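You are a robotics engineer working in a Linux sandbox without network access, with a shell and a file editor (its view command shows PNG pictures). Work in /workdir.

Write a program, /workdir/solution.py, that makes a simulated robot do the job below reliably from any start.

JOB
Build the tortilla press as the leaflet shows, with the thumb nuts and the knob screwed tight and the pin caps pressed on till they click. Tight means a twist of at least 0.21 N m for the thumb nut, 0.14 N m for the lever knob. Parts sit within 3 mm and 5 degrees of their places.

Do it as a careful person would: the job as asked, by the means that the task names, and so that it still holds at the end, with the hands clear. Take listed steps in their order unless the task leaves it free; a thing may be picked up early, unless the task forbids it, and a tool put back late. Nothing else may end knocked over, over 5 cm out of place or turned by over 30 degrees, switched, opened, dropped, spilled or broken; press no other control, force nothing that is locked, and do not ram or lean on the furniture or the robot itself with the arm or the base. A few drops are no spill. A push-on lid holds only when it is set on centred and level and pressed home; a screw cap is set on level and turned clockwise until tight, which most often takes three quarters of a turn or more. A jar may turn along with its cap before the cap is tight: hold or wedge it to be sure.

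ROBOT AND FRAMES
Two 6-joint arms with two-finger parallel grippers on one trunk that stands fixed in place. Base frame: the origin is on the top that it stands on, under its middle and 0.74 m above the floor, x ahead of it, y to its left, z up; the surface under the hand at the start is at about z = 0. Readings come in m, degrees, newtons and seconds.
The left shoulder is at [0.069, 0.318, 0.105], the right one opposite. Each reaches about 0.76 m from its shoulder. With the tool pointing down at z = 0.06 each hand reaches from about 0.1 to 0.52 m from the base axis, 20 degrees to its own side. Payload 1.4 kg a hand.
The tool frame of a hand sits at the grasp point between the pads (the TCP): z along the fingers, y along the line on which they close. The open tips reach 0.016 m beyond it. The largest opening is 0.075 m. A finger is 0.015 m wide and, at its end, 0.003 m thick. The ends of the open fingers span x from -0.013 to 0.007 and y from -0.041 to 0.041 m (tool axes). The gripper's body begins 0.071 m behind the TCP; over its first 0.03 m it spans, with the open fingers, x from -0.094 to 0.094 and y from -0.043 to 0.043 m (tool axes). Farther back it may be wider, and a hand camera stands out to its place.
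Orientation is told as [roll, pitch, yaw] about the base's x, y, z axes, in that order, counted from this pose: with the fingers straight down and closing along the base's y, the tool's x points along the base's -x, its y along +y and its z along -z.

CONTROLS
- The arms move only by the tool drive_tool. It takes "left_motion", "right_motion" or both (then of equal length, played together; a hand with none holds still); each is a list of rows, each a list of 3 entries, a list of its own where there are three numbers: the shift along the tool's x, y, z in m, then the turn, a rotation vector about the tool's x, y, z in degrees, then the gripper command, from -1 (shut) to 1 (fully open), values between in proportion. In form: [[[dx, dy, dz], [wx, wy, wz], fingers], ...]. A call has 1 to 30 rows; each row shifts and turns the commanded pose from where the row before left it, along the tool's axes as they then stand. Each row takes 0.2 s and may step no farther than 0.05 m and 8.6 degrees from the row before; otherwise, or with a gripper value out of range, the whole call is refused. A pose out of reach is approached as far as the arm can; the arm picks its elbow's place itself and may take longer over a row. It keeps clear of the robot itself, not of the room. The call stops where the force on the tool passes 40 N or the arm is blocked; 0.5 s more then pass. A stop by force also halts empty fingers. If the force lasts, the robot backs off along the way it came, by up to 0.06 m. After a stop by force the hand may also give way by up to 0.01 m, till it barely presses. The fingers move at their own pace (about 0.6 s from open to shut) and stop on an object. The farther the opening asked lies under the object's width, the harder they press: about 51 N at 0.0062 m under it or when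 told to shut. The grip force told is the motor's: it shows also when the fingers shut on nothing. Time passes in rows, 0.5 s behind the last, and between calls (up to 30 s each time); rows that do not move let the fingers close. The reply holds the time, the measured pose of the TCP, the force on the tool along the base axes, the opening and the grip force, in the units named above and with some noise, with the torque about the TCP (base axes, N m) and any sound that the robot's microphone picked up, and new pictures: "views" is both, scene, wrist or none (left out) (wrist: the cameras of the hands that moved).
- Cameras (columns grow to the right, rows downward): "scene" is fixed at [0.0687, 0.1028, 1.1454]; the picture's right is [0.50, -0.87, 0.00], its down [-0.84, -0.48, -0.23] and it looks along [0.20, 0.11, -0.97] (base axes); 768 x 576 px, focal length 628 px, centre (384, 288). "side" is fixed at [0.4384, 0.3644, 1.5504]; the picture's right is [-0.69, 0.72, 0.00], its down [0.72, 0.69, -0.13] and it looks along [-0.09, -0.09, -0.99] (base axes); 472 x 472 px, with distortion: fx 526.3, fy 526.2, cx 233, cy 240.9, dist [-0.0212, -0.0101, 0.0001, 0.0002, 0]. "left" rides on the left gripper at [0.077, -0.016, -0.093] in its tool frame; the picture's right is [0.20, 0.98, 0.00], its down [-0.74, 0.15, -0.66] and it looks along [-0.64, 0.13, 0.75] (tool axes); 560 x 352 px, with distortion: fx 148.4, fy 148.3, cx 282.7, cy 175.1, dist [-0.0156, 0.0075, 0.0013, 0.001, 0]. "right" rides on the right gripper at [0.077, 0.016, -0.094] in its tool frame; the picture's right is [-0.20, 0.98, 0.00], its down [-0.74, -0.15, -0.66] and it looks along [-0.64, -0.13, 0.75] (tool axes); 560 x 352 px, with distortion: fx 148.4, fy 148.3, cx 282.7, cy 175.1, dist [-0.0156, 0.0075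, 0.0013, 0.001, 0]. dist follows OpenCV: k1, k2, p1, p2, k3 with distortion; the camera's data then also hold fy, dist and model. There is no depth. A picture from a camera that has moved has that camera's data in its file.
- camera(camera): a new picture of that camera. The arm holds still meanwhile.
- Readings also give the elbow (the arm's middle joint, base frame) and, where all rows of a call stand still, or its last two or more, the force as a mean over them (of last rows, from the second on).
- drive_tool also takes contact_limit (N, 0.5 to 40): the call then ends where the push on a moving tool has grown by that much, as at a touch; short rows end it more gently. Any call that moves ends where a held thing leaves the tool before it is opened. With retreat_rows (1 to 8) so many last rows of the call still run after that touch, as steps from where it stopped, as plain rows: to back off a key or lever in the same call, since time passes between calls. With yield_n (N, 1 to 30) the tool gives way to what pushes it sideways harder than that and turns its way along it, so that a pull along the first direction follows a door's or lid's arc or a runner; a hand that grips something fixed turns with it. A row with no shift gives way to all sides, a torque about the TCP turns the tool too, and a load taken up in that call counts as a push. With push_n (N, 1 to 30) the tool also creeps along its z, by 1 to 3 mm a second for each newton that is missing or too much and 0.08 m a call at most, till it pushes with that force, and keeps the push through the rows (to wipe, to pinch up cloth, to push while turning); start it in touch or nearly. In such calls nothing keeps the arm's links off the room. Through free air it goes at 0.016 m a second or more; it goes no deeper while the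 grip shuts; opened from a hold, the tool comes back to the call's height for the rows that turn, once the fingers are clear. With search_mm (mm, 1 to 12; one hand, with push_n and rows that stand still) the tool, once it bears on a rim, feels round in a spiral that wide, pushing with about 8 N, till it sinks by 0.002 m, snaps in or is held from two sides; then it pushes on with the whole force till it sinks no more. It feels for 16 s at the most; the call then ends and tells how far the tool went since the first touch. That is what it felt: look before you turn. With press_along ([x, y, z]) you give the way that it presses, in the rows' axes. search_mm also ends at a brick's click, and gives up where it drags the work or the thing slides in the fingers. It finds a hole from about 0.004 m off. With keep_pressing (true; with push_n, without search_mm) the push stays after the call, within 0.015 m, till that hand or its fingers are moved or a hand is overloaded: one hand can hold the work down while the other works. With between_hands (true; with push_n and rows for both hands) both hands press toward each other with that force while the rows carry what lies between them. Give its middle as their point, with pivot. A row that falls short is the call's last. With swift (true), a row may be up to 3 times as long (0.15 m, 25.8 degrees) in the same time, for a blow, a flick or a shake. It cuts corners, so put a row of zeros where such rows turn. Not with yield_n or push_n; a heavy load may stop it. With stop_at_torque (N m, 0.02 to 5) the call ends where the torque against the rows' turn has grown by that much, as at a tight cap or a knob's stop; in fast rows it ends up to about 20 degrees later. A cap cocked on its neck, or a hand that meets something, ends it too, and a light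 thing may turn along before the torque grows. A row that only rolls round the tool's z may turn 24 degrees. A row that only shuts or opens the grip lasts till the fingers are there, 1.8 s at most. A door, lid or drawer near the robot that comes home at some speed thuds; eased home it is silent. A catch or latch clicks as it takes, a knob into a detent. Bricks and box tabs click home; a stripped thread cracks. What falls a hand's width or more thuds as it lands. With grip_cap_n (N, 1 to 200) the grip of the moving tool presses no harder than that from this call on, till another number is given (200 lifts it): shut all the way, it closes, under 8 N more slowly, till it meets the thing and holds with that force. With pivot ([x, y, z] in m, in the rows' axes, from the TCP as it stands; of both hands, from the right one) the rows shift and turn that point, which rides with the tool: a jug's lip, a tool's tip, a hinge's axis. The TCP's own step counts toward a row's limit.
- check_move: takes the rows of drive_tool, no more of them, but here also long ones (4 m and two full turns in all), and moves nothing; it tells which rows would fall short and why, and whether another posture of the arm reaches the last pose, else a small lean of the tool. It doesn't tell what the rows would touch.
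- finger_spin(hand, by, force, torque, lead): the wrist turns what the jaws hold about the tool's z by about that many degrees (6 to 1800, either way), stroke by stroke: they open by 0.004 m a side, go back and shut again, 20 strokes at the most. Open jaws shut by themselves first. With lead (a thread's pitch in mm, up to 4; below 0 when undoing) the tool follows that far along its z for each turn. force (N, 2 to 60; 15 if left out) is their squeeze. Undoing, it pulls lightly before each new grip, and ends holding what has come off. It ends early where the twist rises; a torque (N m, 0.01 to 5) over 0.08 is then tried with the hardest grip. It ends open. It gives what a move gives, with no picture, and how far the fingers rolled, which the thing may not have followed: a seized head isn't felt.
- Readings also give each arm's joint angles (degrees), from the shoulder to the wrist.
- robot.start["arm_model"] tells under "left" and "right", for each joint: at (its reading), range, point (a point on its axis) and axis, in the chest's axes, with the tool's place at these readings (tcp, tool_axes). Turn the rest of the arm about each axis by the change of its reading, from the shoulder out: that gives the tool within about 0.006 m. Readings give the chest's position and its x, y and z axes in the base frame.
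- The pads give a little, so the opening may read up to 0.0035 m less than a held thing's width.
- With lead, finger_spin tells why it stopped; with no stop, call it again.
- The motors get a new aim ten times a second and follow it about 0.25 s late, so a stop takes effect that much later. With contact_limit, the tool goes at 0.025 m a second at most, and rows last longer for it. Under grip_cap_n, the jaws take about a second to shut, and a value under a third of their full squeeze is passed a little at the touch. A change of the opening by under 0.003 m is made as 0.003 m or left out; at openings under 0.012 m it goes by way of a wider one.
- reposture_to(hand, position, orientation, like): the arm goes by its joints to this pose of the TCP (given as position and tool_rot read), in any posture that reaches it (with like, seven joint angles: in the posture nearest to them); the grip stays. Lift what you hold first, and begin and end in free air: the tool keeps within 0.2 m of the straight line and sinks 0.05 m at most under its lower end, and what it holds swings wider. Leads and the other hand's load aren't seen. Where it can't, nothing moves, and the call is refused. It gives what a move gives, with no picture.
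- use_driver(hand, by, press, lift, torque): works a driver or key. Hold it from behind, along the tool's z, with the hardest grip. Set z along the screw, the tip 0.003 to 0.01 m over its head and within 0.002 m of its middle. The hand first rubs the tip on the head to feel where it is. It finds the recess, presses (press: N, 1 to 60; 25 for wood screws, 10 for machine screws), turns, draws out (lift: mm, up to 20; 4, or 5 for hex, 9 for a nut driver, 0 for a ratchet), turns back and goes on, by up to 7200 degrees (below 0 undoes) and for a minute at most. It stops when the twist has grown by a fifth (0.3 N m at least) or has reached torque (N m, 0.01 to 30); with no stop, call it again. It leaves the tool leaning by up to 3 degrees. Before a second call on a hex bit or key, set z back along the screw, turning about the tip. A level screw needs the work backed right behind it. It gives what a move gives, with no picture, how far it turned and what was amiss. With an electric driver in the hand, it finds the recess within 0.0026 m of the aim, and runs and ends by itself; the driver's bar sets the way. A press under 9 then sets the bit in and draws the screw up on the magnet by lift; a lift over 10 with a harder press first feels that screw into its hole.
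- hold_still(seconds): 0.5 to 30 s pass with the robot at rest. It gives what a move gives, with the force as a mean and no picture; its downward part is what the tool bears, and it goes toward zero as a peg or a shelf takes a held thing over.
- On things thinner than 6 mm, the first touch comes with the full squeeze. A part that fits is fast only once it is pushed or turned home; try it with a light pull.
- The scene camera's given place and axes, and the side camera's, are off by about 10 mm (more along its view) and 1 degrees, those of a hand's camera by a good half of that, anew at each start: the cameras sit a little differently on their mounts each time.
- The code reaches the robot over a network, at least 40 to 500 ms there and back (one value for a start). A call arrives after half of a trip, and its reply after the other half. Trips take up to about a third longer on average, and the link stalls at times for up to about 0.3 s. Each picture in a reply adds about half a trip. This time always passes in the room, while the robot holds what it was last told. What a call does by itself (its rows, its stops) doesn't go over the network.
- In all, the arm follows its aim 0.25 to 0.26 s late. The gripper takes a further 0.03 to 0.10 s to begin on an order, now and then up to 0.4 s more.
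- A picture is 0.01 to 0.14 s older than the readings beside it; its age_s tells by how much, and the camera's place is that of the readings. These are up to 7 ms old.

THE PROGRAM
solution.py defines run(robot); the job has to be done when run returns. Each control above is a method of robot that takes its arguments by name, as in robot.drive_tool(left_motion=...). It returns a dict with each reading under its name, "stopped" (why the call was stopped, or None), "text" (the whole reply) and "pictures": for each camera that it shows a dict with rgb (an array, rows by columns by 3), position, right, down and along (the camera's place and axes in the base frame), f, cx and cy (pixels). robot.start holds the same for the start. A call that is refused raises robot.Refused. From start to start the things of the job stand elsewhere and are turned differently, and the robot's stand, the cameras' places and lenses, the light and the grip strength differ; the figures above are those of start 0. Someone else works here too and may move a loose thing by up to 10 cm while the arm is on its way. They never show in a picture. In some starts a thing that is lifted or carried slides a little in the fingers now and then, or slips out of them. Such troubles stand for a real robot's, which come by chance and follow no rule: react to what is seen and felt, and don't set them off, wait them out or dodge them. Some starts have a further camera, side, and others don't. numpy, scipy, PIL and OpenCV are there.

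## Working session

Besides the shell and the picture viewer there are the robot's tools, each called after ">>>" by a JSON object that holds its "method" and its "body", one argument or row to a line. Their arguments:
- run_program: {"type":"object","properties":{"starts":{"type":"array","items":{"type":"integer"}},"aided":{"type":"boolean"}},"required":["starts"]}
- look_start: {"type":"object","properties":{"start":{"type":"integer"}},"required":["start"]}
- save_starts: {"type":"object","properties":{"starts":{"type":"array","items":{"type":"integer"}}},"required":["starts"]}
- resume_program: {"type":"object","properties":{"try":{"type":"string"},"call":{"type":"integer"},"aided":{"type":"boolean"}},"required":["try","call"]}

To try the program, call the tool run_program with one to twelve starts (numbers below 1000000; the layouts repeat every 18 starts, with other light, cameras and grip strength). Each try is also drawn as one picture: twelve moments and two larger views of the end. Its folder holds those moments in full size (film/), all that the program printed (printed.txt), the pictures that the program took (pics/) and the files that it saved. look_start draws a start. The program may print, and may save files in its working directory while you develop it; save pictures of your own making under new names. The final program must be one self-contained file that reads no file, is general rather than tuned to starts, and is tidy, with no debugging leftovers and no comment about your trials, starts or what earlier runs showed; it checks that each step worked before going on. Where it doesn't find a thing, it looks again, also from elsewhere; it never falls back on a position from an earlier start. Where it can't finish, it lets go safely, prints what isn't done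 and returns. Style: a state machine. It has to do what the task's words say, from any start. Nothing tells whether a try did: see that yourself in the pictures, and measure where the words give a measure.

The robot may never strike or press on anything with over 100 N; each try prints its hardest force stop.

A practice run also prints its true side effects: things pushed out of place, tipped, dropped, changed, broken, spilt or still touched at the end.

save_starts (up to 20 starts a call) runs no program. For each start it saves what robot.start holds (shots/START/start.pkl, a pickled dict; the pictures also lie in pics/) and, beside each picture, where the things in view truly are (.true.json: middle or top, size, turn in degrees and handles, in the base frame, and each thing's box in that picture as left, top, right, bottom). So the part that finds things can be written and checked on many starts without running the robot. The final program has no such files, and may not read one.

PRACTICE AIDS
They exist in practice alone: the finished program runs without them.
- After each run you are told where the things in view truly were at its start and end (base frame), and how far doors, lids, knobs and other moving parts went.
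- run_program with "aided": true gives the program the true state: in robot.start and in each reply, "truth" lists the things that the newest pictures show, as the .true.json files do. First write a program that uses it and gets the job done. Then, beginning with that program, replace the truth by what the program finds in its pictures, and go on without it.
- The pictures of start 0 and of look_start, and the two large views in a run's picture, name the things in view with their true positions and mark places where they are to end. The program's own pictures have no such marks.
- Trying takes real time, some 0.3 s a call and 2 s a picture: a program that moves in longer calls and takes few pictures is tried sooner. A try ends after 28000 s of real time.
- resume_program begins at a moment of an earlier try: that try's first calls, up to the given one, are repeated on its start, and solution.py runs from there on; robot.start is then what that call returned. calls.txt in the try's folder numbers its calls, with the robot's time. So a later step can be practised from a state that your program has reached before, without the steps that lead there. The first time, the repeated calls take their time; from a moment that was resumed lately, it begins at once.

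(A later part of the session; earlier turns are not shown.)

View /workdir/shots/13/pics/000_scene.png

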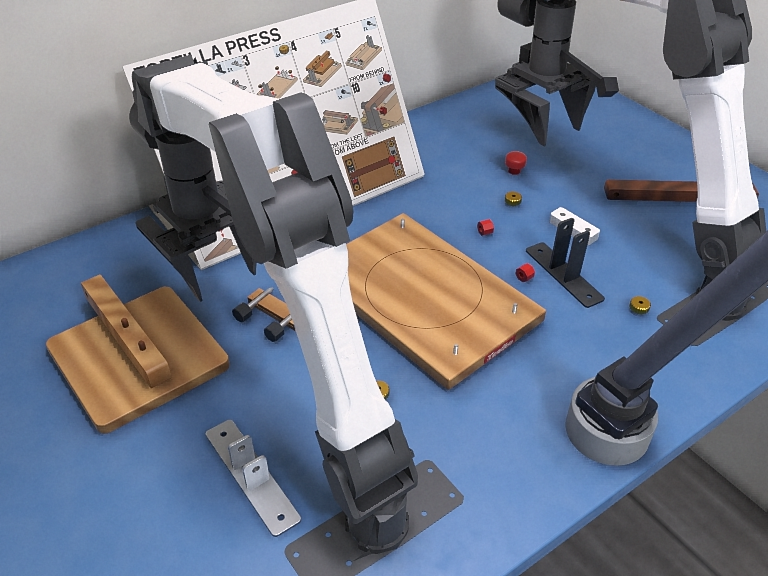

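>>> {"method": "run_program", "body": {
  "starts": [36,37,38,39,40,41,42,43,44],
  "aided": true
}}

```text
start 36: the program ran to its end; ended at 1960 s after 901 calls; force stops 0; side effects: none; picture: runs/035_start36/film.png
truly, at the start (base frame, m): press base middle [0.37, 0.25, 0.021], turned -91.0 degrees; hinge bracket middle [0.162, 0.366, 0.025], turned -104.0 degrees; lever bracket middle [0.341, -0.159, 0.046], turned -69.0 degrees; pressing plate middle [0.347, 0.669, 0.031], turned -42.0 degrees; pivot pin middle [0.359, 0.415, 0.011], turned 58.0 degrees; wear pad middle [0.125, -0.096, 0.009], turned -30.0 degrees; press lever middle [0.53, -0.119, 0.017], turned -110.0 degrees; pivot pin middle [0.414, 0.44, 0.011], turned 58.0 degrees; thumb nut middle [0.142, 0.226, 0.008], turned -70.0 degrees; thumb nut middle [0.489, 0.38, 0.008], turned -109.0 degrees; thumb nut middle [0.274, 0.102, 0.008], turned -142.0 degrees; thumb nut middle [0.338, 0.037, 0.008], turned 151.0 degrees; pin cap middle [0.459, 0.111, 0.011], turned -25.0 degrees; pin cap middle [0.358, 0.126, 0.011], turned -25.0 degrees; lever knob middle [0.086, 0.078, 0.017], turned -128.0 degrees; pin rest middle [0.391, 0.418, 0.007], turned -66.0 degrees
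truly, at the end (base frame, m): press base middle [0.369, 0.25, 0.021], turned -90.0 degrees; hinge bracket middle [0.488, 0.248, 0.05], turned -90.0 degrees; lever bracket middle [0.252, 0.25, 0.072], turned -90.0 degrees; pressing plate middle [0.391, 0.248, 0.057], turned -91.0 degrees; pivot pin middle [0.487, 0.25, 0.061], turned -1.0 degrees; wear pad middle [0.359, 0.249, 0.085], turned -1.0 degrees; press lever middle [0.36, 0.249, 0.11], turned -91.0 degrees; pivot pin middle [0.251, 0.254, 0.103], turned 0.0 degrees; thumb nut middle [0.487, 0.181, 0.037], turned -168.0 degrees; thumb nut middle [0.251, 0.194, 0.037], turned 170.0 degrees; thumb nut middle [0.488, 0.317, 0.037], turned -121.0 degrees; thumb nut middle [0.252, 0.308, 0.037], turned -132.0 degrees; pin cap middle [0.251, 0.222, 0.103], turned 0.0 degrees; pin cap middle [0.487, 0.219, 0.061], turned -1.0 degrees; lever knob middle [0.466, 0.248, 0.132], turned -81.0 degrees; pin rest middle [0.391, 0.418, 0.007], turned -66.0 degrees
lever bracket: done
hinge bracket: done
thumb nut 1: done
thumb nut 2: done
thumb nut 3: done
thumb nut 4: the right hand cannot reach there
thumb nut 4: done
plate: done
hinge pin: done
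hinge cap: done
wear pad: done
lever: done
lever pin: done
lever cap: done
knob: done
The tortilla press is built.

start 37: the program ran to its end; ended at 1840 s after 1049 calls; force stops 0; side effects: none; picture: runs/035_start37/film.png
truly, at the start (base frame, m): press base middle [0.366, -0.252, 0.021], turned -81.0 degrees; hinge bracket middle [0.184, -0.089, 0.025], turned 177.0 degrees; lever bracket middle [0.128, -0.477, 0.046], turned 133.0 degrees; pressing plate middle [0.47, 0.142, 0.031], turned -73.0 degrees; pivot pin middle [0.321, -0.054, 0.011], turned 45.0 degrees; wear pad middle [0.147, -0.26, 0.009], turned -79.0 degrees; press lever middle [0.519, -0.637, 0.017], turned 15.0 degrees; pivot pin middle [0.38, -0.042, 0.011], turned 45.0 degrees; thumb nut middle [0.469, -0.031, 0.008], turned 79.0 degrees; thumb nut middle [0.192, 0.006, 0.008], turned -84.0 degrees; thumb nut middle [0.425, -0.512, 0.008], turned 156.0 degrees; thumb nut middle [0.161, -0.379, 0.008], turned -85.0 degrees; pin cap middle [0.257, -0.4, 0.011], turned -3.0 degrees; pin cap middle [0.473, -0.414, 0.011], turned -25.0 degrees; lever knob middle [0.237, -0.461, 0.017], turned 1.0 degrees; pin rest middle [0.352, -0.059, 0.007], turned -79.0 degrees
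truly, at the end (base frame, m): press base middle [0.365, -0.252, 0.021], turned -81.0 degrees; hinge bracket middle [0.482, -0.232, 0.05], turned 99.0 degrees; lever bracket middle [0.248, -0.27, 0.072], turned -81.0 degrees; pressing plate middle [0.386, -0.247, 0.057], turned -81.0 degrees; pivot pin middle [0.481, -0.229, 0.061], turned 8.0 degrees; wear pad middle [0.147, -0.26, 0.009], turned -79.0 degrees; press lever middle [0.519, -0.637, 0.017], turned 15.0 degrees; pivot pin middle [0.38, -0.042, 0.011], turned 43.0 degrees; thumb nut middle [0.471, -0.166, 0.037], turned 52.0 degrees; thumb nut middle [0.24, -0.214, 0.037], turned -124.0 degrees; thumb nut middle [0.258, -0.327, 0.037], turned 112.0 degrees; thumb nut middle [0.493, -0.3, 0.037], turned -115.0 degrees; pin cap middle [0.257, -0.4, 0.011], turned -3.0 degrees; pin cap middle [0.486, -0.26, 0.061], turned 6.0 degrees; lever knob middle [0.237, -0.461, 0.017], turned 1.0 degrees
lever bracket: done
hinge bracket: done
thumb nut 1: done
thumb nut 2: done
thumb nut 3: done
thumb nut 4: done
plate: done
hinge pin: done
hinge cap: no free way for the left arm
hinge cap: the cap does not go into its place
hinge cap: done
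wear pad: no grip takes the pad to its place
wear pad: no grip takes the pad to its place
wear pad: no grip takes the pad to its place
wear pad: no grip takes the pad to its place
wear pad: no grip takes the pad to its place
wear pad: no grip takes the pad to its place
wear pad: no grip takes the pad to its place
wear pad: no grip takes the pad to its place
wear pad: no grip takes the pad to its place
wear pad: no grip takes the pad to its place
wear pad: no grip takes the pad to its place
Not done: wear pad, lever, lever pin, lever cap, knob

start 38: the program ran to its end; ended at 2143 s after 855 calls; force stops 0; side effects: none; picture: runs/035_start38/film.png
truly, at the start (base frame, m): press base middle [0.382, 0.164, 0.021], turned -89.0 degrees; hinge bracket middle [0.159, 0.399, 0.025], turned -73.0 degrees; lever bracket middle [0.156, 0.111, 0.046], turned -82.0 degrees; pressing plate middle [0.445, 0.494, 0.031], turned -98.0 degrees; pivot pin middle [0.296, 0.312, 0.011], turned 42.0 degrees; wear pad middle [0.487, -0.115, 0.009], turned 86.0 degrees; press lever middle [0.212, -0.158, 0.017], turned -122.0 degrees; pivot pin middle [0.356, 0.32, 0.011], turned 42.0 degrees; thumb nut middle [0.289, -0.015, 0.008], turned 81.0 degrees; thumb nut middle [0.488, 0.315, 0.008], turned 30.0 degrees; thumb nut middle [0.084, 0.149, 0.008], turned 67.0 degrees; thumb nut middle [0.492, -0.247, 0.008], turned 59.0 degrees; pin cap middle [0.445, 0.025, 0.011], turned -3.0 degrees; pin cap middle [0.417, -0.041, 0.011], turned -16.0 degrees; lever knob middle [0.567, -0.136, 0.017], turned -39.0 degrees; pin rest middle [0.328, 0.305, 0.007], turned -82.0 degrees
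truly, at the end (base frame, m): press base middle [0.381, 0.164, 0.021], turned -89.0 degrees; hinge bracket middle [0.5, 0.166, 0.051], turned -89.0 degrees; lever bracket middle [0.264, 0.163, 0.072], turned -89.0 degrees; pressing plate middle [0.403, 0.164, 0.057], turned -89.0 degrees; pivot pin middle [0.5, 0.169, 0.061], turned -179.0 degrees; wear pad middle [0.373, 0.164, 0.085], turned 0.0 degrees; press lever middle [0.372, 0.165, 0.11], turned -89.0 degrees; pivot pin middle [0.264, 0.166, 0.103], turned 0.0 degrees; thumb nut middle [0.264, 0.106, 0.037], turned 76.0 degrees; thumb nut middle [0.499, 0.233, 0.037], turned -10.0 degrees; thumb nut middle [0.263, 0.22, 0.037], turned 135.0 degrees; thumb nut middle [0.5, 0.097, 0.037], turned 69.0 degrees; pin cap middle [0.264, 0.135, 0.103], turned 0.0 degrees; pin cap middle [0.5, 0.137, 0.061], turned 1.0 degrees; lever knob middle [0.479, 0.166, 0.132], turned 7.0 degrees
lever bracket: done
hinge bracket: done
thumb nut 1: done
thumb nut 2: done
thumb nut 3: done
thumb nut 4: done
plate: done
hinge pin: done
hinge cap: done
wear pad: done
lever: done
lever pin: done
lever cap: done
knob: done
The tortilla press is built.

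start 39: the program crashed; ended at 396 s after 168 calls; force stops 0; side effects: press hinge nut is still touched; picture: runs/035_start39/film.png
truly, at the start (base frame, m): press base middle [0.35, 0.158, 0.021], turned -87.0 degrees; hinge bracket middle [0.17, 0.425, 0.025], turned 33.0 degrees; lever bracket middle [0.243, -0.15, 0.046], turned -101.0 degrees; pressing plate middle [0.521, 0.602, 0.031], turned -35.0 degrees; pivot pin middle [0.363, 0.34, 0.011], turned 62.0 degrees; wear pad middle [0.156, -0.053, 0.009], turned 156.0 degrees; press lever middle [0.36, -0.177, 0.017], turned -13.0 degrees; pivot pin middle [0.416, 0.368, 0.011], turned 62.0 degrees; thumb nut middle [0.273, -0.029, 0.008], turned 98.0 degrees; thumb nut middle [0.491, 0.373, 0.008], turned 116.0 degrees; thumb nut middle [0.088, 0.062, 0.008], turned 104.0 degrees; thumb nut middle [0.548, -0.271, 0.008], turned 74.0 degrees; pin cap middle [0.295, 0.025, 0.011], turned -55.0 degrees; pin cap middle [0.473, 0.028, 0.011], turned -48.0 degrees; lever knob middle [0.457, -0.079, 0.017], turned 68.0 degrees; pin rest middle [0.395, 0.344, 0.007], turned -62.0 degrees
truly, at the end (base frame, m): press base middle [0.35, 0.158, 0.021], turned -87.0 degrees; hinge bracket middle [0.467, 0.166, 0.051], turned -88.0 degrees; lever bracket middle [0.232, 0.151, 0.072], turned -87.0 degrees; pressing plate middle [0.521, 0.602, 0.031], turned -35.0 degrees; pivot pin middle [0.363, 0.34, 0.011], turned 62.0 degrees; wear pad middle [0.156, -0.053, 0.009], turned 156.0 degrees; press lever middle [0.36, -0.177, 0.017], turned -13.0 degrees; pivot pin middle [0.416, 0.368, 0.011], turned 62.0 degrees; thumb nut middle [0.233, 0.209, 0.053], turned -169.0 degrees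; thumb nut middle [0.491, 0.373, 0.008], turned 116.0 degrees; thumb nut middle [0.088, 0.062, 0.008], turned 104.0 degrees; thumb nut middle [0.548, -0.271, 0.008], turned 74.0 degrees; pin cap middle [0.295, 0.025, 0.011], turned -55.0 degrees; pin cap middle [0.473, 0.028, 0.011], turned -48.0 degrees; lever knob middle [0.457, -0.079, 0.017], turned 68.0 degrees; pin rest middle [0.395, 0.344, 0.007], turned -62.0 degrees
lever bracket: the fork is not in its place
lever bracket: done
hinge bracket: done
Traceback (most recent call last):
  File "solution.py", line 2786, in run
    try: job.run(state)
         ~~~~~~~^^^^^^^
  File "solution.py", line 2345, in run
    state = state()
  File "solution.py", line 2761, in g
    try: r=f(self)
           ~^^^^^^
  File "solution.py", line 2468, in fit
    viewers = self.insert(arm, anchor, seat, how.travel)
  File "solution.py", line 2508, in insert
    if self.watch(other, thing, self.base, self.line(arm, self.holding_at(arm, anchor.pose @ rest))):
       ~~~~~~~~~~^^^^^^^^^^^^^^^^^^^^^^^^^^^^^^^^^^^^^^^^^^^^^^^^^^^^^^^^^^^^^^^^^^^^^^^^^^^^^^^^^^^
  File "solution.py", line 2771, in watch
    t0=time.process_time(); r=_watch(self,arm,*a); L('WATCH',arm.name,r,(inv(self.base.pose)@arm.camera.pose)[:3,3]/MM,f'{time.process_time()-t0:.1f}s'); return r
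                              ~~~~~~^^^^^^^^^^^^^
  File "solution.py", line 1901, in watch
    for q in sorted(qs, key=vagueness)[:3]:
             ~~~~~~^^^^^^^^^^^^^^^^^^^
  File "solution.py", line 1895, in vagueness
    after = np.linalg.inv(np.linalg.inv(priors[each]) + motion.T @ motion / (1 + len(chosen) / 100))
                          ~~~~~~~~~~~~~^^^^^^^^^^^^^^
numpy.linalg.LinAlgError: Singular matrix

start 40: the program ran to its end; ended at 2459 s after 902 calls; force stops 0; side effects: none; picture: runs/035_start40/film.png
truly, at the start (base frame, m): press base middle [0.365, 0.055, 0.021], turned -90.0 degrees; hinge bracket middle [0.225, 0.415, 0.025], turned 111.0 degrees; lever bracket middle [0.156, -0.19, 0.046], turned -176.0 degrees; pressing plate middle [0.489, 0.477, 0.031], turned 1.0 degrees; pivot pin middle [0.428, 0.251, 0.011], turned 21.0 degrees; wear pad middle [0.372, -0.251, 0.009], turned -128.0 degrees; press lever middle [0.372, -0.432, 0.017], turned 69.0 degrees; pivot pin middle [0.487, 0.238, 0.011], turned 21.0 degrees; thumb nut middle [0.113, 0.098, 0.008], turned 131.0 degrees; thumb nut middle [0.399, -0.151, 0.008], turned -117.0 degrees; thumb nut middle [0.2, -0.133, 0.008], turned -106.0 degrees; thumb nut middle [0.516, -0.252, 0.008], turned 173.0 degrees; pin cap middle [0.231, -0.089, 0.011], turned -30.0 degrees; pin cap middle [0.306, -0.087, 0.011], turned -23.0 degrees; lever knob middle [0.458, -0.12, 0.017], turned 1.0 degrees; pin rest middle [0.455, 0.234, 0.007], turned -103.0 degrees
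truly, at the end (base frame, m): press base middle [0.364, 0.054, 0.021], turned -90.0 degrees; hinge bracket middle [0.482, 0.055, 0.05], turned 91.0 degrees; lever bracket middle [0.246, 0.053, 0.072], turned -91.0 degrees; pressing plate middle [0.385, 0.054, 0.057], turned -90.0 degrees; pivot pin middle [0.482, 0.057, 0.061], turned 1.0 degrees; wear pad middle [0.355, 0.054, 0.085], turned -180.0 degrees; press lever middle [0.355, 0.053, 0.11], turned -90.0 degrees; pivot pin middle [0.487, 0.238, 0.011], turned 17.0 degrees; thumb nut middle [0.247, -0.003, 0.037], turned 120.0 degrees; thumb nut middle [0.482, 0.123, 0.037], turned -103.0 degrees; thumb nut middle [0.246, 0.111, 0.037], turned -115.0 degrees; thumb nut middle [0.483, -0.013, 0.037], turned 174.0 degrees; pin cap middle [0.483, 0.026, 0.061], turned 1.0 degrees; pin cap middle [0.282, -0.14, 0.011], turned -30.0 degrees; lever knob middle [0.458, -0.12, 0.017], turned 1.0 degrees
lever bracket: done
hinge bracket: done
thumb nut 1: done
thumb nut 2: done
thumb nut 3: done
thumb nut 4: done
plate: done
hinge pin: done
hinge cap: done
wear pad: done
lever: done
Not done: lever pin, lever cap, knob

start 41: the program ran to its end; ended at 1089 s after 408 calls; force stops 0; side effects: none; picture: runs/035_start41/film.png
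truly, at the start (base frame, m): press base middle [0.319, -0.004, 0.021], turned -92.0 degrees; hinge bracket middle [0.027, 0.152, 0.025], turned 31.0 degrees; lever bracket middle [0.371, -0.286, 0.046], turned -88.0 degrees; pressing plate middle [0.443, 0.422, 0.031], turned 87.0 degrees; pivot pin middle [0.296, 0.175, 0.011], turned 31.0 degrees; wear pad middle [0.168, -0.345, 0.009], turned -27.0 degrees; press lever middle [0.446, -0.503, 0.017], turned -11.0 degrees; pivot pin middle [0.356, 0.172, 0.011], turned 31.0 degrees; thumb nut middle [0.047, -0.069, 0.008], turned 111.0 degrees; thumb nut middle [0.429, 0.137, 0.008], turned -179.0 degrees; thumb nut middle [0.11, -0.077, 0.008], turned -8.0 degrees; thumb nut middle [0.251, -0.257, 0.008], turned 158.0 degrees; pin cap middle [0.404, -0.176, 0.011], turned -21.0 degrees; pin cap middle [0.355, -0.179, 0.011], turned 4.0 degrees; lever knob middle [0.181, -0.271, 0.017], turned 166.0 degrees; pin rest middle [0.326, 0.162, 0.007], turned -93.0 degrees
truly, at the end (base frame, m): press base middle [0.32, -0.005, 0.021], turned -92.0 degrees; hinge bracket middle [0.437, -0.009, 0.051], turned 87.0 degrees; lever bracket middle [0.201, 0.0, 0.072], turned -92.0 degrees; pressing plate middle [0.443, 0.422, 0.031], turned 87.0 degrees; pivot pin middle [0.296, 0.175, 0.011], turned 31.0 degrees; wear pad middle [0.168, -0.345, 0.009], turned -27.0 degrees; press lever middle [0.446, -0.503, 0.017], turned -11.0 degrees; pivot pin middle [0.356, 0.172, 0.011], turned 31.0 degrees; thumb nut middle [0.07, -0.082, 0.008], turned 112.0 degrees; thumb nut middle [0.199, -0.057, 0.037], turned 122.0 degrees; thumb nut middle [0.204, 0.057, 0.037], turned -45.0 degrees; thumb nut middle [0.44, 0.058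, 0.037], turned -149.0 degrees; pin cap middle [0.404, -0.176, 0.011], turned -21.0 degrees; pin cap middle [0.355, -0.179, 0.011], turned 4.0 degrees; lever knob middle [0.181, -0.271, 0.017], turned 166.0 degrees
lever bracket: done
hinge bracket: done
thumb nut 1: done
thumb nut 2: done
thumb nut 3: done
thumb nut 4: no free way for the right arm
thumb nut 4: there is no place for the nut
thumb nut 4: there is no place for the nut
thumb nut 4: there is no place for the nut
thumb nut 4: there is no place for the nut
thumb nut 4: there is no place for the nut
thumb nut 4: there is no place for the nut
thumb nut 4: there is no place for the nut
thumb nut 4: there is no place for the nut
thumb nut 4: there is no place for the nut
thumb nut 4: there is no place for the nut
thumb nut 4: there is no place for the nut
thumb nut 4: there is no place for the nut
thumb nut 4: there is no place for the nut
thumb nut 4: there is no place for the nut
thumb nut 4: there is no place for the nut
thumb nut 4: there is no place for the nut
thumb nut 4: there is no place for the nut
thumb nut 4: there is no place for the nut
thumb nut 4: there is no place for the nut
Not done: thumb nut 4, plate, hinge pin, hinge cap, wear pad, lever, lever pin, lever cap, knob

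start 42: the program ran to its end; ended at 1969 s after 811 calls; force stops 0; side effects: none; picture: runs/035_start42/film.png
truly, at the start (base frame, m): press base middle [0.365, -0.045, 0.021], turned -90.0 degrees; hinge bracket middle [0.098, 0.13, 0.025], turned -179.0 degrees; lever bracket middle [0.339, -0.306, 0.046], turned 89.0 degrees; pressing plate middle [0.545, 0.386, 0.031], turned -18.0 degrees; pivot pin middle [0.315, 0.15, 0.011], turned 30.0 degrees; wear pad middle [0.203, -0.248, 0.009], turned -31.0 degrees; press lever middle [0.323, -0.529, 0.017], turned 67.0 degrees; pivot pin middle [0.375, 0.147, 0.011], turned 30.0 degrees; thumb nut middle [0.332, 0.293, 0.008], turned -10.0 degrees; thumb nut middle [0.449, 0.118, 0.008], turned -14.0 degrees; thumb nut middle [0.449, -0.247, 0.008], turned 88.0 degrees; thumb nut middle [0.561, -0.43, 0.008], turned -166.0 degrees; pin cap middle [0.289, -0.215, 0.011], turned -31.0 degrees; pin cap middle [0.404, -0.182, 0.011], turned -35.0 degrees; lever knob middle [0.458, -0.41, 0.017], turned -22.0 degrees; pin rest middle [0.344, 0.137, 0.007], turned -93.0 degrees
truly, at the end (base frame, m): press base middle [0.364, -0.044, 0.021], turned -90.0 degrees; hinge bracket middle [0.482, -0.045, 0.051], turned 91.0 degrees; lever bracket middle [0.246, -0.045, 0.072], turned 90.0 degrees; pressing plate middle [0.385, -0.046, 0.057], turned -90.0 degrees; pivot pin middle [0.483, -0.042, 0.061], turned 1.0 degrees; wear pad middle [0.354, -0.047, 0.085], turned 0.0 degrees; press lever middle [0.356, -0.048, 0.11], turned -91.0 degrees; pivot pin middle [0.246, -0.041, 0.103], turned 0.0 degrees; thumb nut middle [0.246, -0.102, 0.037], turned -92.0 degrees; thumb nut middle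 [0.482, 0.024, 0.037], turned -29.0 degrees; thumb nut middle [0.246, 0.012, 0.037], turned 153.0 degrees; thumb nut middle [0.482, -0.112, 0.037], turned -157.0 degrees; pin cap middle [0.483, -0.073, 0.061], turned -179.0 degrees; pin cap middle [0.246, -0.073, 0.103], turned 180.0 degrees; lever knob middle [0.462, -0.05, 0.132], turned 21.0 degrees
lever bracket: the fork slipped out of the fingers
lever bracket: done
hinge bracket: done
thumb nut 1: done
thumb nut 2: done
thumb nut 3: done
thumb nut 4: done
plate: done
hinge pin: done
hinge cap: done
wear pad: done
lever: done
lever pin: done
lever cap: done
knob: done
The tortilla press is built.

start 43: the program ran to its end; ended at 1828 s after 770 calls; force stops 0; side effects: none; picture: runs/035_start43/film.png
truly, at the start (base frame, m): press base middle [0.355, 0.138, 0.021], turned -87.0 degrees; hinge bracket middle [0.159, 0.4, 0.025], turned -175.0 degrees; lever bracket middle [0.161, -0.057, 0.046], turned -51.0 degrees; pressing plate middle [0.496, 0.499, 0.031], turned -90.0 degrees; pivot pin middle [0.39, 0.317, 0.011], turned 40.0 degrees; wear pad middle [0.474, -0.048, 0.009], turned -91.0 degrees; press lever middle [0.461, -0.3, 0.017], turned -142.0 degrees; pivot pin middle [0.449, 0.323, 0.011], turned 40.0 degrees; thumb nut middle [0.241, 0.54, 0.008], turned 117.0 degrees; thumb nut middle [0.497, 0.36, 0.008], turned 94.0 degrees; thumb nut middle [0.299, 0.391, 0.008], turned 106.0 degrees; thumb nut middle [0.402, -0.076, 0.008], turned -11.0 degrees; pin cap middle [0.349, -0.029, 0.011], turned -38.0 degrees; pin cap middle [0.392, -0.011, 0.011], turned -31.0 degrees; lever knob middle [0.333, -0.136, 0.017], turned -63.0 degrees; pin rest middle [0.421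, 0.309, 0.007], turned -84.0 degrees
truly, at the end (base frame, m): press base middle [0.357, 0.14, 0.021], turned -88.0 degrees; hinge bracket middle [0.475, 0.145, 0.05], turned 92.0 degrees; lever bracket middle [0.24, 0.135, 0.071], turned 93.0 degrees; pressing plate middle [0.378, 0.141, 0.057], turned -88.0 degrees; pivot pin middle [0.475, 0.148, 0.061], turned 4.0 degrees; wear pad middle [0.346, 0.141, 0.085], turned -178.0 degrees; press lever middle [0.348, 0.139, 0.11], turned -87.0 degrees; pivot pin middle [0.239, 0.137, 0.103], turned -177.0 degrees; thumb nut middle [0.237, 0.192, 0.037], turned 60.0 degrees; thumb nut middle [0.472, 0.213, 0.037], turned 43.0 degrees; thumb nut middle [0.242, 0.079, 0.037], turned 27.0 degrees; thumb nut middle [0.478, 0.077, 0.037], turned -16.0 degrees; pin cap middle [0.241, 0.106, 0.103], turned -177.0 degrees; pin cap middle [0.477, 0.117, 0.061], turned 4.0 degrees; lever knob middle [0.455, 0.144, 0.132], turned -15.0 degrees
lever bracket: done
hinge bracket: done
thumb nut 1: done
thumb nut 2: done
thumb nut 3: done
thumb nut 4: done
plate: done
hinge pin: done
hinge cap: done
wear pad: done
lever: done
lever pin: done
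lever cap: done
knob: done
The tortilla press is built.

start 44: the program ran to its end; ended at 2065 s after 879 calls; force stops 0; side effects: none; picture: runs/035_start44/film.png
truly, at the start (base frame, m): press base middle [0.349, 0.255, 0.021], turned -90.0 degrees; hinge bracket middle [0.259, 0.54, 0.025], turned -141.0 degrees; lever bracket middle [0.086, 0.119, 0.046], turned -77.0 degrees; pressing plate middle [0.533, 0.668, 0.031], turned -109.0 degrees; pivot pin middle [0.361, 0.42, 0.011], turned 37.0 degrees; wear pad middle [0.433, -0.176, 0.009], turned -176.0 degrees; press lever middle [0.608, -0.11, 0.017], turned 32.0 degrees; pivot pin middle [0.421, 0.423, 0.011], turned 37.0 degrees; thumb nut middle [0.258, 0.426, 0.008], turned -168.0 degrees; thumb nut middle [0.499, 0.421, 0.008], turned 150.0 degrees; thumb nut middle [0.455, 0.041, 0.008], turned -146.0 degrees; thumb nut middle [0.287, 0.019, 0.008], turned -173.0 degrees; pin cap middle [0.352, 0.086, 0.011], turned -43.0 degrees; pin cap middle [0.462, 0.087, 0.011], turned -10.0 degrees; lever knob middle [0.395, 0.039, 0.017], turned -85.0 degrees; pin rest middle [0.391, 0.41, 0.007], turned -87.0 degrees
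truly, at the end (base frame, m): press base middle [0.349, 0.254, 0.021], turned -90.0 degrees; hinge bracket middle [0.467, 0.254, 0.05], turned 90.0 degrees; lever bracket middle [0.23, 0.254, 0.071], turned -90.0 degrees; pressing plate middle [0.37, 0.255, 0.057], turned -90.0 degrees; pivot pin middle [0.468, 0.257, 0.061], turned -2.0 degrees; wear pad middle [0.339, 0.254, 0.085], turned 0.0 degrees; press lever middle [0.338, 0.254, 0.11], turned -90.0 degrees; pivot pin middle [0.229, 0.257, 0.103], turned 0.0 degrees; thumb nut middle [0.231, 0.311, 0.037], turned -176.0 degrees; thumb nut middle [0.467, 0.323, 0.037], turned 115.0 degrees; thumb nut middle [0.467, 0.187, 0.037], turned -151.0 degrees; thumb nut middle [0.231, 0.197, 0.037], turned 159.0 degrees; pin cap middle [0.467, 0.225, 0.061], turned -1.0 degrees; pin cap middle [0.229, 0.226, 0.103], turned 0.0 degrees; lever knob middle [0.445, 0.254, 0.132], turned -55.0 degrees
lever bracket: done
hinge bracket: done
thumb nut 1: drive_tool was refused: row 2 steps farther than a row can; nothing moved
thumb nut 1: the left hand did not come free
thumb nut 1: done
thumb nut 2: done
thumb nut 3: done
thumb nut 4: done
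plate: done
hinge pin: done
hinge cap: done
wear pad: done
lever: done
lever pin: done
lever cap: done
knob: done
The tortilla press is built.
```

```bash
cd /workdir; sort -k2 -n /tmp/mon.txt | tail -2; for s in 36 38 42 43 44; do dev/sum.sh 035 $s; done | cut -c1-700
```

```text
10:59:26 1686 0.54
10:57:26 1688 0.30
== /workdir/runs/035_start36 [901 1960s]
 42:L3.71 s-0.8/1.0 L1.2 [lever bracket 74:L3.5 s-0.5/1.4 L1.3 [hinge bracket 126:L0.04 s-0.9/1.0 L0.9 T2259 T2259 L1.8 [thumb nut 1 215:L0.01 s-0.5/0.8 L0.9 T2196 T2197 L0.3 [thumb nut 2 299:L0.0 s-0.2/0.6 L0.9 T2170 T2171 L0.9 [thumb nut 3 386:R2.04
  406 TROUBLE the right hand cannot reach there
    RECOVER 416:L0.06 s-1.4/1.2 L1.1 T2192 T2195 L0.1 [thumb nut 4 475:L0.02 s0.0/0.7 L0.3 [plate 506:L0.49 s51.5/52.9 s-0.1/2.8 L2.8 [hinge pin 582:R7.99 s1.0/0.7 (snap) L2.0 [hinge cap 640:L0.36 s0.7/1.0 L1.1 [wear pad 670:L2.01 s-0.5/0.7 L0.6 [lever 699:L0.35 s0.6/5.4 s1.9/1.7 L3.0 [lever pin 763:R4.31 s1.2/1.8 (snap) L1.1 [lever cap 818:L0.54 s0.3/0.5 L0.3 T2161 T2166 L0.1 [knob FINISH
== /workdir/runs/035_start38 [855 2143s]

  29 FORGET pin [298.05 308.58  11.19]
    46:L0.17 s-0.5/0.9 L0.7 [lever bracket 73:L1.15~ 91:L0.21 s0.3/0.6 L0.8 [hinge bracket 121:L0.11 s-0.6/0.7 L0.9 T2247 T2254 L2.3 [thumb nut 1 194:L0.0 s-0.7/0.9 L1.0 T2369 T2370 L0.4 [thumb nut 2 263:L0.04 s0.3/0.5 L0.4 T2184 T2185 L0.1 [thumb nut 3 324:R0.66 s0.9/1.1 L0.9 T2299 T2301 L0.2 [thumb nut 4 399:L0.07 s0.4/1.8 L1.6 [plate 451:L0.59 s0.4/1.2 L1.0 [hinge pin 483:R6.32 s-0.4/1.3
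  531 stopped in row 6 (right hand): the arm was blocked; the commanded pose is now the measured one stopped in row 6 (right hand): the arm was blocked; the
    L0.8 PRESS (snap) [hinge cap 574:R2.67 s2.1/2.5 L1.1 [wear pad 602:L0.23 s-0.1/2.3 L2.2 [lever 636:L0.65 s-0.1/1.5 L1.8 [lever pin 666:R2.43 s1.0/1.6 (snap) L0.9 [lever cap 723:R1.1~ 741:L0.45 s0.6/0.9 L0.8 T2167 T2179 T2179 L0.3? s0.1/1.2 L1.8 [knob FINISH
== /workdir/runs/035_start42 [811 1969s]
 40:R0.2
  49 stopped in row 6 (right hand): the held thing left the tool; the commanded pose is now the measured one stopped in row 6 (right hand): the held thing 
  49 FORGET fork [ 343.68 -307.75   83.89]
  49 TROUBLE the fork slipped out of the fingers
    RECOVER 61:R1.58 s0.4/1.6 L1.5 [lever bracket 90:R0.48 s-0.5/0.5 L0.7 [hinge bracket 113:R0.0
  115 FORGET nut [ 451.13 -249.03    7.71]
    119:R0.07 s1.4/1.3 L0.9 T2252 T2255 L0.3 [thumb nut 1 204:L0.04 s-0.4/0.6 L0.7 T2234 T2235 L0.3 [thumb nut 2 303:L0.16 s0.2/0.4 L0.3 T2155 T2156 L0.5 [thumb nut 3 371:R0.24 s-0.1/0.7 L0.5 T2301 T2306 L0.3 [thumb nut 4 442:L2.07 s0.5/0.9 L0.8 [plate 476:L1.12 s-0.2/0.6 L0.9 [hinge pin 516:R3.72 s1.9/2.4 (snap) L1.3 [hinge cap 570:R0.16 s0.1/0.5 L0.4 [wear pad 602:R0.81~ 621:R0.52 s0.2/1.7 L1.7 [lever 653:L0.91 s0.4/0.6 L1.6 [lever pin 686:R2.19 s0.9/1.9 (snap) L1.3 [lever cap 731:R0.44 s0.2/0.7 L0.3 T2162 T2163 L0.3 [knob FINISH
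== /workdir/runs/035_start43 [770 1828s]

  26 FORGET pin [439.97 325.55  11.13]
    35:L0.36 s-0.2/0.8 L0.8 [lever bracket 72:L0.22 s0.8/1.3 L1.1 [hinge bracket 109:L0.13 s-0.7/1.0 L1.4 T2283 T2292 L1.8 [thumb nut 1 188:L0.0 s-0.4/1.5 L1.6 T2169 T2172 L1.7 [thumb nut 2 261:L0.04
  264 FORGET pin [440.2  324.76  11.07]
    266:L0.04 s-0.3/0.5 L0.4 T2174 T2178 L0.5 [thumb nut 3 330:L0.16 s-0.8/1.2 L1.1 T2171 T2173 L0.1 [thumb nut 4 391:L0.54 s0.4/0.9 L1.0 [plate 429:L0.61 s0.1/1.6 L1.5 [hinge pin 468:R5.35 s0.8/1.3 (snap) L3.4? [hinge cap 532:R2.25 s1.3/1.5 L1.4 [wear pad 571:R2.41 s0.3/2.0 L1.9 [lever 605:L0.77 s0.8/1.6 L1.7 [lever pin 640:R2.24 s1.7/2.3 (snap) L1.6 [lever cap 691:L0.45 s-0.9/0.4 L0.7 T2161 T2161 L1.5 [knob FINISH
== /workdir/runs/035_start44 [879 2065s]

  61 FORGET pad [ 425.25 -173.19    8.83]
    65:L0.24 s0.4/0.6 L1.0 [lever bracket 99:L0.36 s0.1/0.6 L0.6 [hinge bracket 123:L0.04 s0.4/0.6 L0.3 T2208
  187 stopped in row 9 (left hand): the arm was blocked (arm near the robot's body); the commanded pose is now the measured one head pan, tilt: [23.2, 61.5]
  188 TROUBLE drive_tool was refused: row 2 steps farther than a row can; nothing moved
    RECOVER
  189 left hand out of reach, : row 5 (row 5: the arm would meet the robot's body; short by 0.001 m and 4.0 degrees) | head 
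  190 stopped in row 2 (left hand): the arm was blocked (arm near the robot's body); the commanded pose is now the measured one head pan, tilt: [23.2, 61.5]
  190 TROUBLE the left hand did not come free
    RECOVER T39 T39 L0.8 [thumb nut 1 204:L0.01 s-0.8/1.0 L1.1 T2200 T2208 L1.1 [thumb nut 2 270:L0.04 s-0.2/0.6 L0.5 T2199 T2200 L0.2 [thumb nut 3 334:L0.07 s-0.0/0.6 L0.3 T2175 T2175 L0.1 [thumb nut 4 402:L4.32~ 422:L0.16 s-0.2/0.7 L0.8 [plate 461:L0.42 s1.3/1.1 L2.3 [hinge pin 502:R7.84 s0.9/8.1 s1.3/0.9 (snap) L1.0 [hinge cap 589:R0.57~ 610:L0.21 s1.1/1.4 L1.2 [wear pad 646:L4.34~ 666:L0.6 s0.2/0.7 L0.7 [lever 699:L0.31 s0.5/2.2 L3.3 [lever pin 734:L5.0~ 755:R4.64 s0.9/2.8 (snap) L2.1 [lever cap 810:L0.11 s0.0/0.9 L1.0 T2159 T2159 L1.6 [knob FINISH
```

View /workdir/runs/035_start42/film.png

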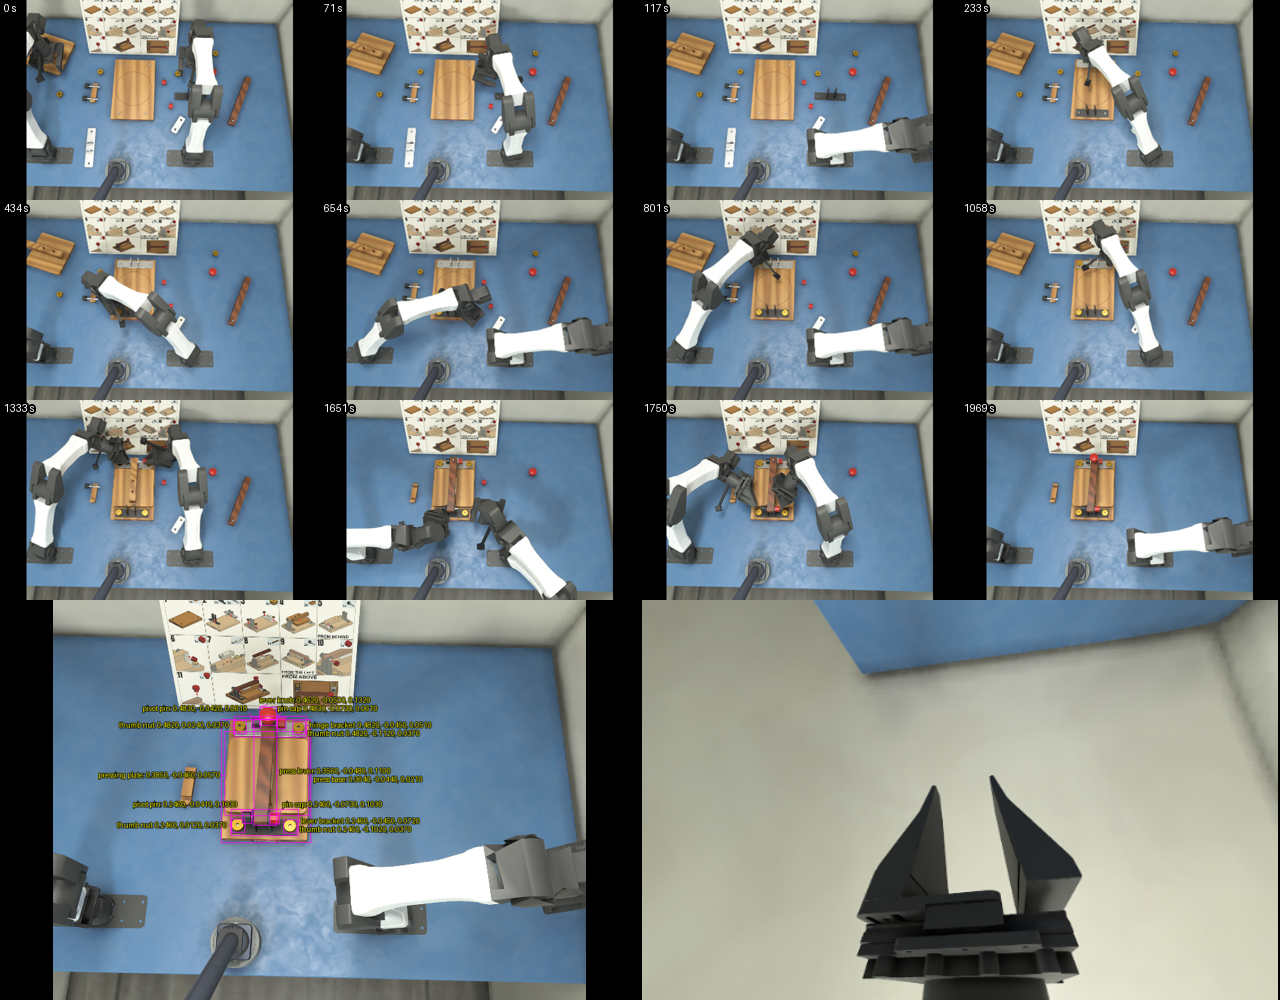

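```bash
cd /workdir/runs/035_start42; ls | grep -v "^ov\|^view\|^cp"; ls film pics | head -30; grep -a "REVIEW" -A0 log.txt; tail -3 calls.txt | cut -c1-300; cat ../../dev/truth.py; grep -a "TRUTH" log.txt | tail -3 | cut -c1-400
```

```text
calls.txt
film
film.png
joints.txt
log.txt
pics
printed.txt
solution.py
film:
00_0s.png
01_71s.png
02_117s.png
03_233s.png
04_434s.png
05_654s.png
06_801s.png
07_1058s.png
08_1333s.png
09_1651s.png
10_1750s.png
11_1969s.png

pics:
000_left.json
000_left.png
000_right.json
000_right.png
000_scene.json
000_scene.png
000_side.json
000_side.png
001_left.json
001_left.png
002_right.json
002_right.png
003_scene.json
003_scene.png
004_side.json
[474 1172s] REVIEW plate 0.6643671698382447 [ 0.36 -0.55 -0.02  0.04 -0.1   0.01]
--
[568 1382s] REVIEW plate 1.3833682872870166 [ 0.16 -1.37 -0.04  0.01 -0.02  0.35]
--
[600 1458s] REVIEW plate 1.562516184376077 [ 0.8  -1.34 -0.04  0.    0.    0.33]
--
[651 1575s] REVIEW lever 1.6611089692629333 [-1.26  1.08 -0.05 -0.06  0.1   0.36]
--
[729 1743s] REVIEW lever 1.1699739663681692 [-0.99 -0.62 -0.05 -0.06  0.02 -0.46]
--
[808 1958s] REVIEW lever 0.8703038166194079 [-0.51 -0.7  -0.04 -0.16  0.02 -0.47]
809 1961.9 s hold_still
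810 1962.8 s reposture_to
811 1968.8 s drive_tool
TRUTH_KINDS={'press base':('base',90),'hinge bracket':('hinge',90),'lever bracket':('fork',90),'pressing plate':('plate',90),'press lever':('lever',90),'wear pad':('pad',0),'thumb nut':('nut',0),'lever knob':('knob',0),'pin cap':('cap',29),'pivot pin':('pin',-34),'pin rest':('rest',90),'tortilla press leaflet':('leaflet',90)}
def truth_pose(t):
    key,dy=TRUTH_KINDS[t['name']]; c=np.array(t['centre'],float); R=turn(2,t['yaw']+dy)
    if key=='leaflet': return key,shift(c[0],c[1])@R@shift(-0.078)@turn(1,30)
    p=c-R[:3,:3]@SHAPES[key].middle; p[2]={'pin':0.0112,'cap':0.0111}.get(key,0)
    return key,pose(R[:3,:3],p)
[806 1958s] TRUTH {'name': 'lever knob', 'centre': [0.462, -0.05, 0.132], 'size': [0.036, 0.036, 0.034], 'yaw': 21.0, 'tilt': 0, 'foot_top_z': [0.115, 0.149]}
[808 1958s] TRUTH {'name': 'press base', 'centre': [0.364, -0.044, 0.021], 'size': [0.19, 0.29, 0.041], 'yaw': -90.0, 'tilt': 0, 'foot_top_z': [0.0, 0.041]}
[808 1958s] TRUTH {'name': 'press lever', 'centre': [0.356, -0.048, 0.11], 'size': [0.028, 0.247, 0.033], 'yaw': -91.0, 'tilt': 0, 'foot_top_z': [0.093, 0.126]}
```

```bash
cd /workdir/runs/035_start42; cat ../../dev/seg.sh; ../../dev/seg.sh 035 42 646 652 230 | grep -av "drive_tool\|hold_still"; echo ...;  ../../dev/seg.sh 035 42 725 730 230| grep -av "drive_tool\|hold_still"; echo ...; ../../dev/seg.sh 035 42 803 809 230| grep -av "drive_tool\|hold_still"; ls ov08*
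```

```text
#!/bin/bash
# seg.sh RUN START from to [width] : log lines of calls from..to
awk -v a=$3 -v b=$4 '{c=substr($1,2)+0; if(c>=a&&c<=b) print}' /workdir/runs/$1_start$2/log.txt | grep -av "picture\|  row \|PLAN from" | sed "s/ M=[^]]*]//; s/'size': [^]]*], //; s/ head pan.*//; s/ [0-9]*s\]/]/; s/drive_tool //; s/  */ /g; s/\[ /[/g; s/'//g" | cut -c1-${5:-170}
[646] see base OK 0.45/718 0.46/718 0.46/721 d [0.1 0. -0. -0. -0. -0. ] sd [0.15 0.2 0.17 0.08 0.07 0.07] 0.87s
[646] see lever OK 0.42/330 0.43/327 0.43/328 d [-0.8 0.7 -0.2 -0. 0.1 0.2] sd [0.26 0.32 0.25 0.17 0.1 0.12] 0.41s
[647] see base OK 0.59/464 0.59/471 0.58/469 d [0.4 -0.3 -0.2 -0. -0. -0.1] sd [0.17 0.17 0.17 0.08 0.08 0.08] 0.60s
[647] see lever OK 0.53/177 0.52/190 0.51/221 d [0. -0. 0. -0. 0. 0.] sd [0.21 0.13 0.16 0.16 0.09 0.07] 0.25s
[647] SHORT 0.18776371052985638 OFF 1.7281181566034414 [-1.32 1.1 0.16 -0.09 -0.13 0.28]
[647] TRUTH {name: press lever, centre: [0.354, -0.044, 0.11], yaw: -90.0, tilt: 0, foot_top_z: [0.093, 0.127]}
[648] r n=4 p=[352.59 -46.47 113.68] lag=[0.2 0.4 0.9] dq=[0.06 -0.11 0.34 0.02 0.33 -0.06] F=[-0.9, -0.2, -0.8] w=35.6/0.1 
[649] r n=6 p=[353.17 -46.03 150.1 ] lag=[0.42 0.5 1.29] dq=[-0. -0.54 0.88 -0.56 0.44 -0. ] F=[-1.4, -1.4, -1.5] w=35.6/0.1 
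[650] see base OK 0.43/1081 0.43/1085 0.43/1080 d [0.1 0.1 -0. -0. 0. 0. ] sd [0.2 0.25 0.16 0.08 0.07 0.09] 0.88s
[650] see lever OK 0.45/364 d [-0.1 0. -0.2 -0. 0.3 -0. ] sd [0.32 0.44 0.34 0.37 0.17 0.22] 0.05s
[651] see base OK 0.50/704 0.50/706 0.49/704 d [-0. -0.2 -0. 0. -0. 0. ] sd [0.2 0.2 0.24 0.08 0.09 0.09] 0.70s
[651] see lever OK 0.37/296 d [0. -0.1 -0. 0. -0. 0.1] sd [0.34 0.22 0.32 0.35 0.15 0.12] 0.05s
[651] LEFT True 1.7416126994422423 [-1.36 1.09 -0.05 -0.11 0.12 0.35]
[651] TRUTH {name: press base, centre: [0.364, -0.044, 0.021], yaw: -90.0, tilt: 0, foot_top_z: [0.0, 0.041]}
[651] TRUTH {name: press lever, centre: [0.354, -0.044, 0.11], yaw: -90.0, tilt: 0, foot_top_z: [0.093, 0.126]}
[651] STATE review lever
[651] REVIEW lever 1.6611089692629333 [-1.26 1.08 -0.05 -0.06 0.1 0.36]
[651] TRUTH {name: press base, centre: [0.364, -0.044, 0.021], yaw: -90.0, tilt: 0, foot_top_z: [0.0, 0.041]}
[651] TRUTH {name: press lever, centre: [0.354, -0.044, 0.11], yaw: -90.0, tilt: 0, foot_top_z: [0.093, 0.126]}
[651] STATE tick_off lever
[652] CHECKPOINT tick_off done=11
[652] STATE choose lever pin
...
[725] l n=6 p=[262.98 23.55 113.61] lag=[-1.64 0.61 -0.11] dq=[0.12 -0.21 0.13 0.53 0.3 0.61] F=[-2.6, -0.1, 0.7] w=30.0/0.1 
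[726] see base OK 0.34/1334 0.34/1326 0.34/1327 d [-0.7 1. -0.5 0. 0.2 0.2] sd [0.23 0.29 0.26 0.12 0.1 0.11] 0.93s
[726] see cap NO - d [0. 0. 0. 0. 0. 0.] sd [0.88 1.03 0.84 0.88 0.83 0.92] 0.02s
[727] see base OK 0.39/2041 0.39/2021 0.39/2034 d [-0.5 -0.7 -0.6 -0.1 0.1 -0.1] sd [0.2 0.23 0.21 0.12 0.08 0.09] 1.17s
[727] see cap OK 0.51/73 d [-0.6 -0.3 -0.8 0.3 -0. -0.1] sd [0.34 0.85 0.41 0.83 0.8 0.87] 0.04s
[727] LEFT True 1.263857826925807 [-0.07 -1.08 0.68 -0.23 -15.35 -0.16]
[727] TRUTH {name: press base, centre: [0.364, -0.044, 0.021], yaw: -90.0, tilt: 0, foot_top_z: [0.0, 0.041]}
[727] TRUTH {name: pin cap, centre: [0.483, -0.073, 0.061], yaw: -179.0, tilt: 90, foot_top_z: [0.05, 0.072]}
[727] TRUTH {name: pin cap, centre: [0.246, -0.073, 0.103], yaw: 180.0, tilt: 90, foot_top_z: [0.088, 0.118]}
[727] STATE review lever cap
[728] see base OK 0.34/1337 0.34/1335 0.34/1337 d [-0.1 0.1 -0. -0. 0. 0. ] sd [0.18 0.23 0.21 0.11 0.08 0.09] 0.95s
[728] see lever OK 0.79/61 d [0. -0.2 -0.2 0.1 -0. -0. ] sd [0.59 2.41 0.22 0.24 0.13 1.2 ] 0.05s
[729] see base OK 0.41/2036 0.41/2039 0.41/2037 d [-0.1 -0. -0. -0. 0. 0. ] sd [0.16 0.19 0.17 0.11 0.07 0.07] 1.16s
[729] see lever OK 0.61/301 d [0.2 -1.6 0.2 -0. -0.1 -0.8] sd [0.56 0.4 0.18 0.22 0.1 0.22] 0.06s
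[729] REVIEW lever 1.1699739663681692 [-0.99 -0.62 -0.05 -0.06 0.02 -0.46]
[729] TRUTH {name: press base, centre: [0.364, -0.044, 0.021], yaw: -90.0, tilt: 0, foot_top_z: [0.0, 0.041]}
[729] TRUTH {name: press lever, centre: [0.356, -0.046, 0.11], yaw: -90.0, tilt: 0, foot_top_z: [0.093, 0.126]}
[729] STATE tick_off lever cap
[730] CHECKPOINT tick_off done=13
[730] STATE choose knob
...
[803] r n=29 p=[462.13 -52.02 146.19] lag=[0.21 0.92 8.16] dq=[-8.42 21.95 -37.64 44.3 36.17 -60.99] F=[-1.7, -0.1, 0.0] w=33.3/57.1 {swift: False, stop_at_torque: 0.2, grip_cap_n: 200} stopped in row 3 (right hand): the torque gr
[803] STROKE 0 2163 stopped in row 3 (right hand): the torque grew by the amount asked; the commanded pose is now the measured one
[803] TRUTH {name: thumb nut, centre: [0.246, -0.102, 0.037], yaw: -92.0, tilt: 0, foot_top_z: [0.03, 0.045]}
[803] TRUTH {name: thumb nut, centre: [0.482, 0.024, 0.037], yaw: -29.0, tilt: 0, foot_top_z: [0.03, 0.045]}
[803] TRUTH {name: thumb nut, centre: [0.246, 0.012, 0.037], yaw: 153.0, tilt: 0, foot_top_z: [0.03, 0.045]}
[803] TRUTH {name: thumb nut, centre: [0.482, -0.112, 0.037], yaw: -157.0, tilt: 0, foot_top_z: [0.03, 0.045]}
[803] TRUTH {name: lever knob, centre: [0.462, -0.051, 0.132], yaw: 21.0, tilt: 0, foot_top_z: [0.115, 0.149]}
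[804] r n=4 p=[464.56 -51.24 148.62] lag=[2.2 1.2 2.4] dq=[0.01 0.36 -1.01 0.4 0.07 0.01] F=[-1.1, -0.1, -0.4] w=41.4/0.0 
[805] r n=6 p=[465.71 -50.89 180.93] lag=[0.93 0.81 2.28] dq=[0.01 0.43 -1.23 0.62 0.09 -0.11] F=[-2.4, 0.0, -0.5] w=41.4/0.2 
[806] see base OK 0.42/1192 0.42/1190 0.42/1194 d [0.2 -1.6 0.4 0.1 0.2 -0.9] sd [0.21 0.35 0.21 0.12 0.08 0.12] 0.86s
[806] see knob OK 0.54/93 d [0. 0.1 -0.2 0.1 -0. 0. ] sd [0.24 0.51 0.31 0.38 0.35 0.16] 0.09s
[806] LEFT True 0.28216009150568133 [0.08 0.19 -0.19 0.03 0. -0.12]
[806] TRUTH {name: press base, centre: [0.364, -0.044, 0.021], yaw: -90.0, tilt: 0, foot_top_z: [0.0, 0.041]}
[806] TRUTH {name: lever knob, centre: [0.462, -0.05, 0.132], yaw: 21.0, tilt: 0, foot_top_z: [0.115, 0.149]}
[806] STATE review knob
[807] see base NO - - - d [0. 0. -0. 0. 0. 0.] sd [1.64 1.33 1.79 0.19 0.15 0.22] 0.05s
[807] see lever NO - d [0. 0. 0. 0. 0. 0.] sd [1.64 2.7 1.79 0.24 0.16 1.22] 0.02s
[808] see base OK 0.43/1187 0.43/1193 0.43/1179 d [-0. 0. 0.1 0. 0. -0. ] sd [0.16 0.28 0.17 0.11 0.07 0.09] 0.71s
[808] see lever OK 0.61/537 d [0.1 -0.1 0.1 0. 0. -0. ] sd [0.28 0.28 0.18 0.16 0.09 0.14] 0.12s
[808] REVIEW lever 0.8703038166194079 [-0.51 -0.7 -0.04 -0.16 0.02 -0.47]
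[808] TRUTH {name: press base, centre: [0.364, -0.044, 0.021], yaw: -90.0, tilt: 0, foot_top_z: [0.0, 0.041]}
[808] TRUTH {name: press lever, centre: [0.356, -0.048, 0.11], yaw: -91.0, tilt: 0, foot_top_z: [0.093, 0.126]}
[808] STATE tick_off knob
[809] CHECKPOINT tick_off done=14
[809] STATE finish knob
ov0806_560.jpg
ov0807_560.jpg
ov0808_560.jpg
```

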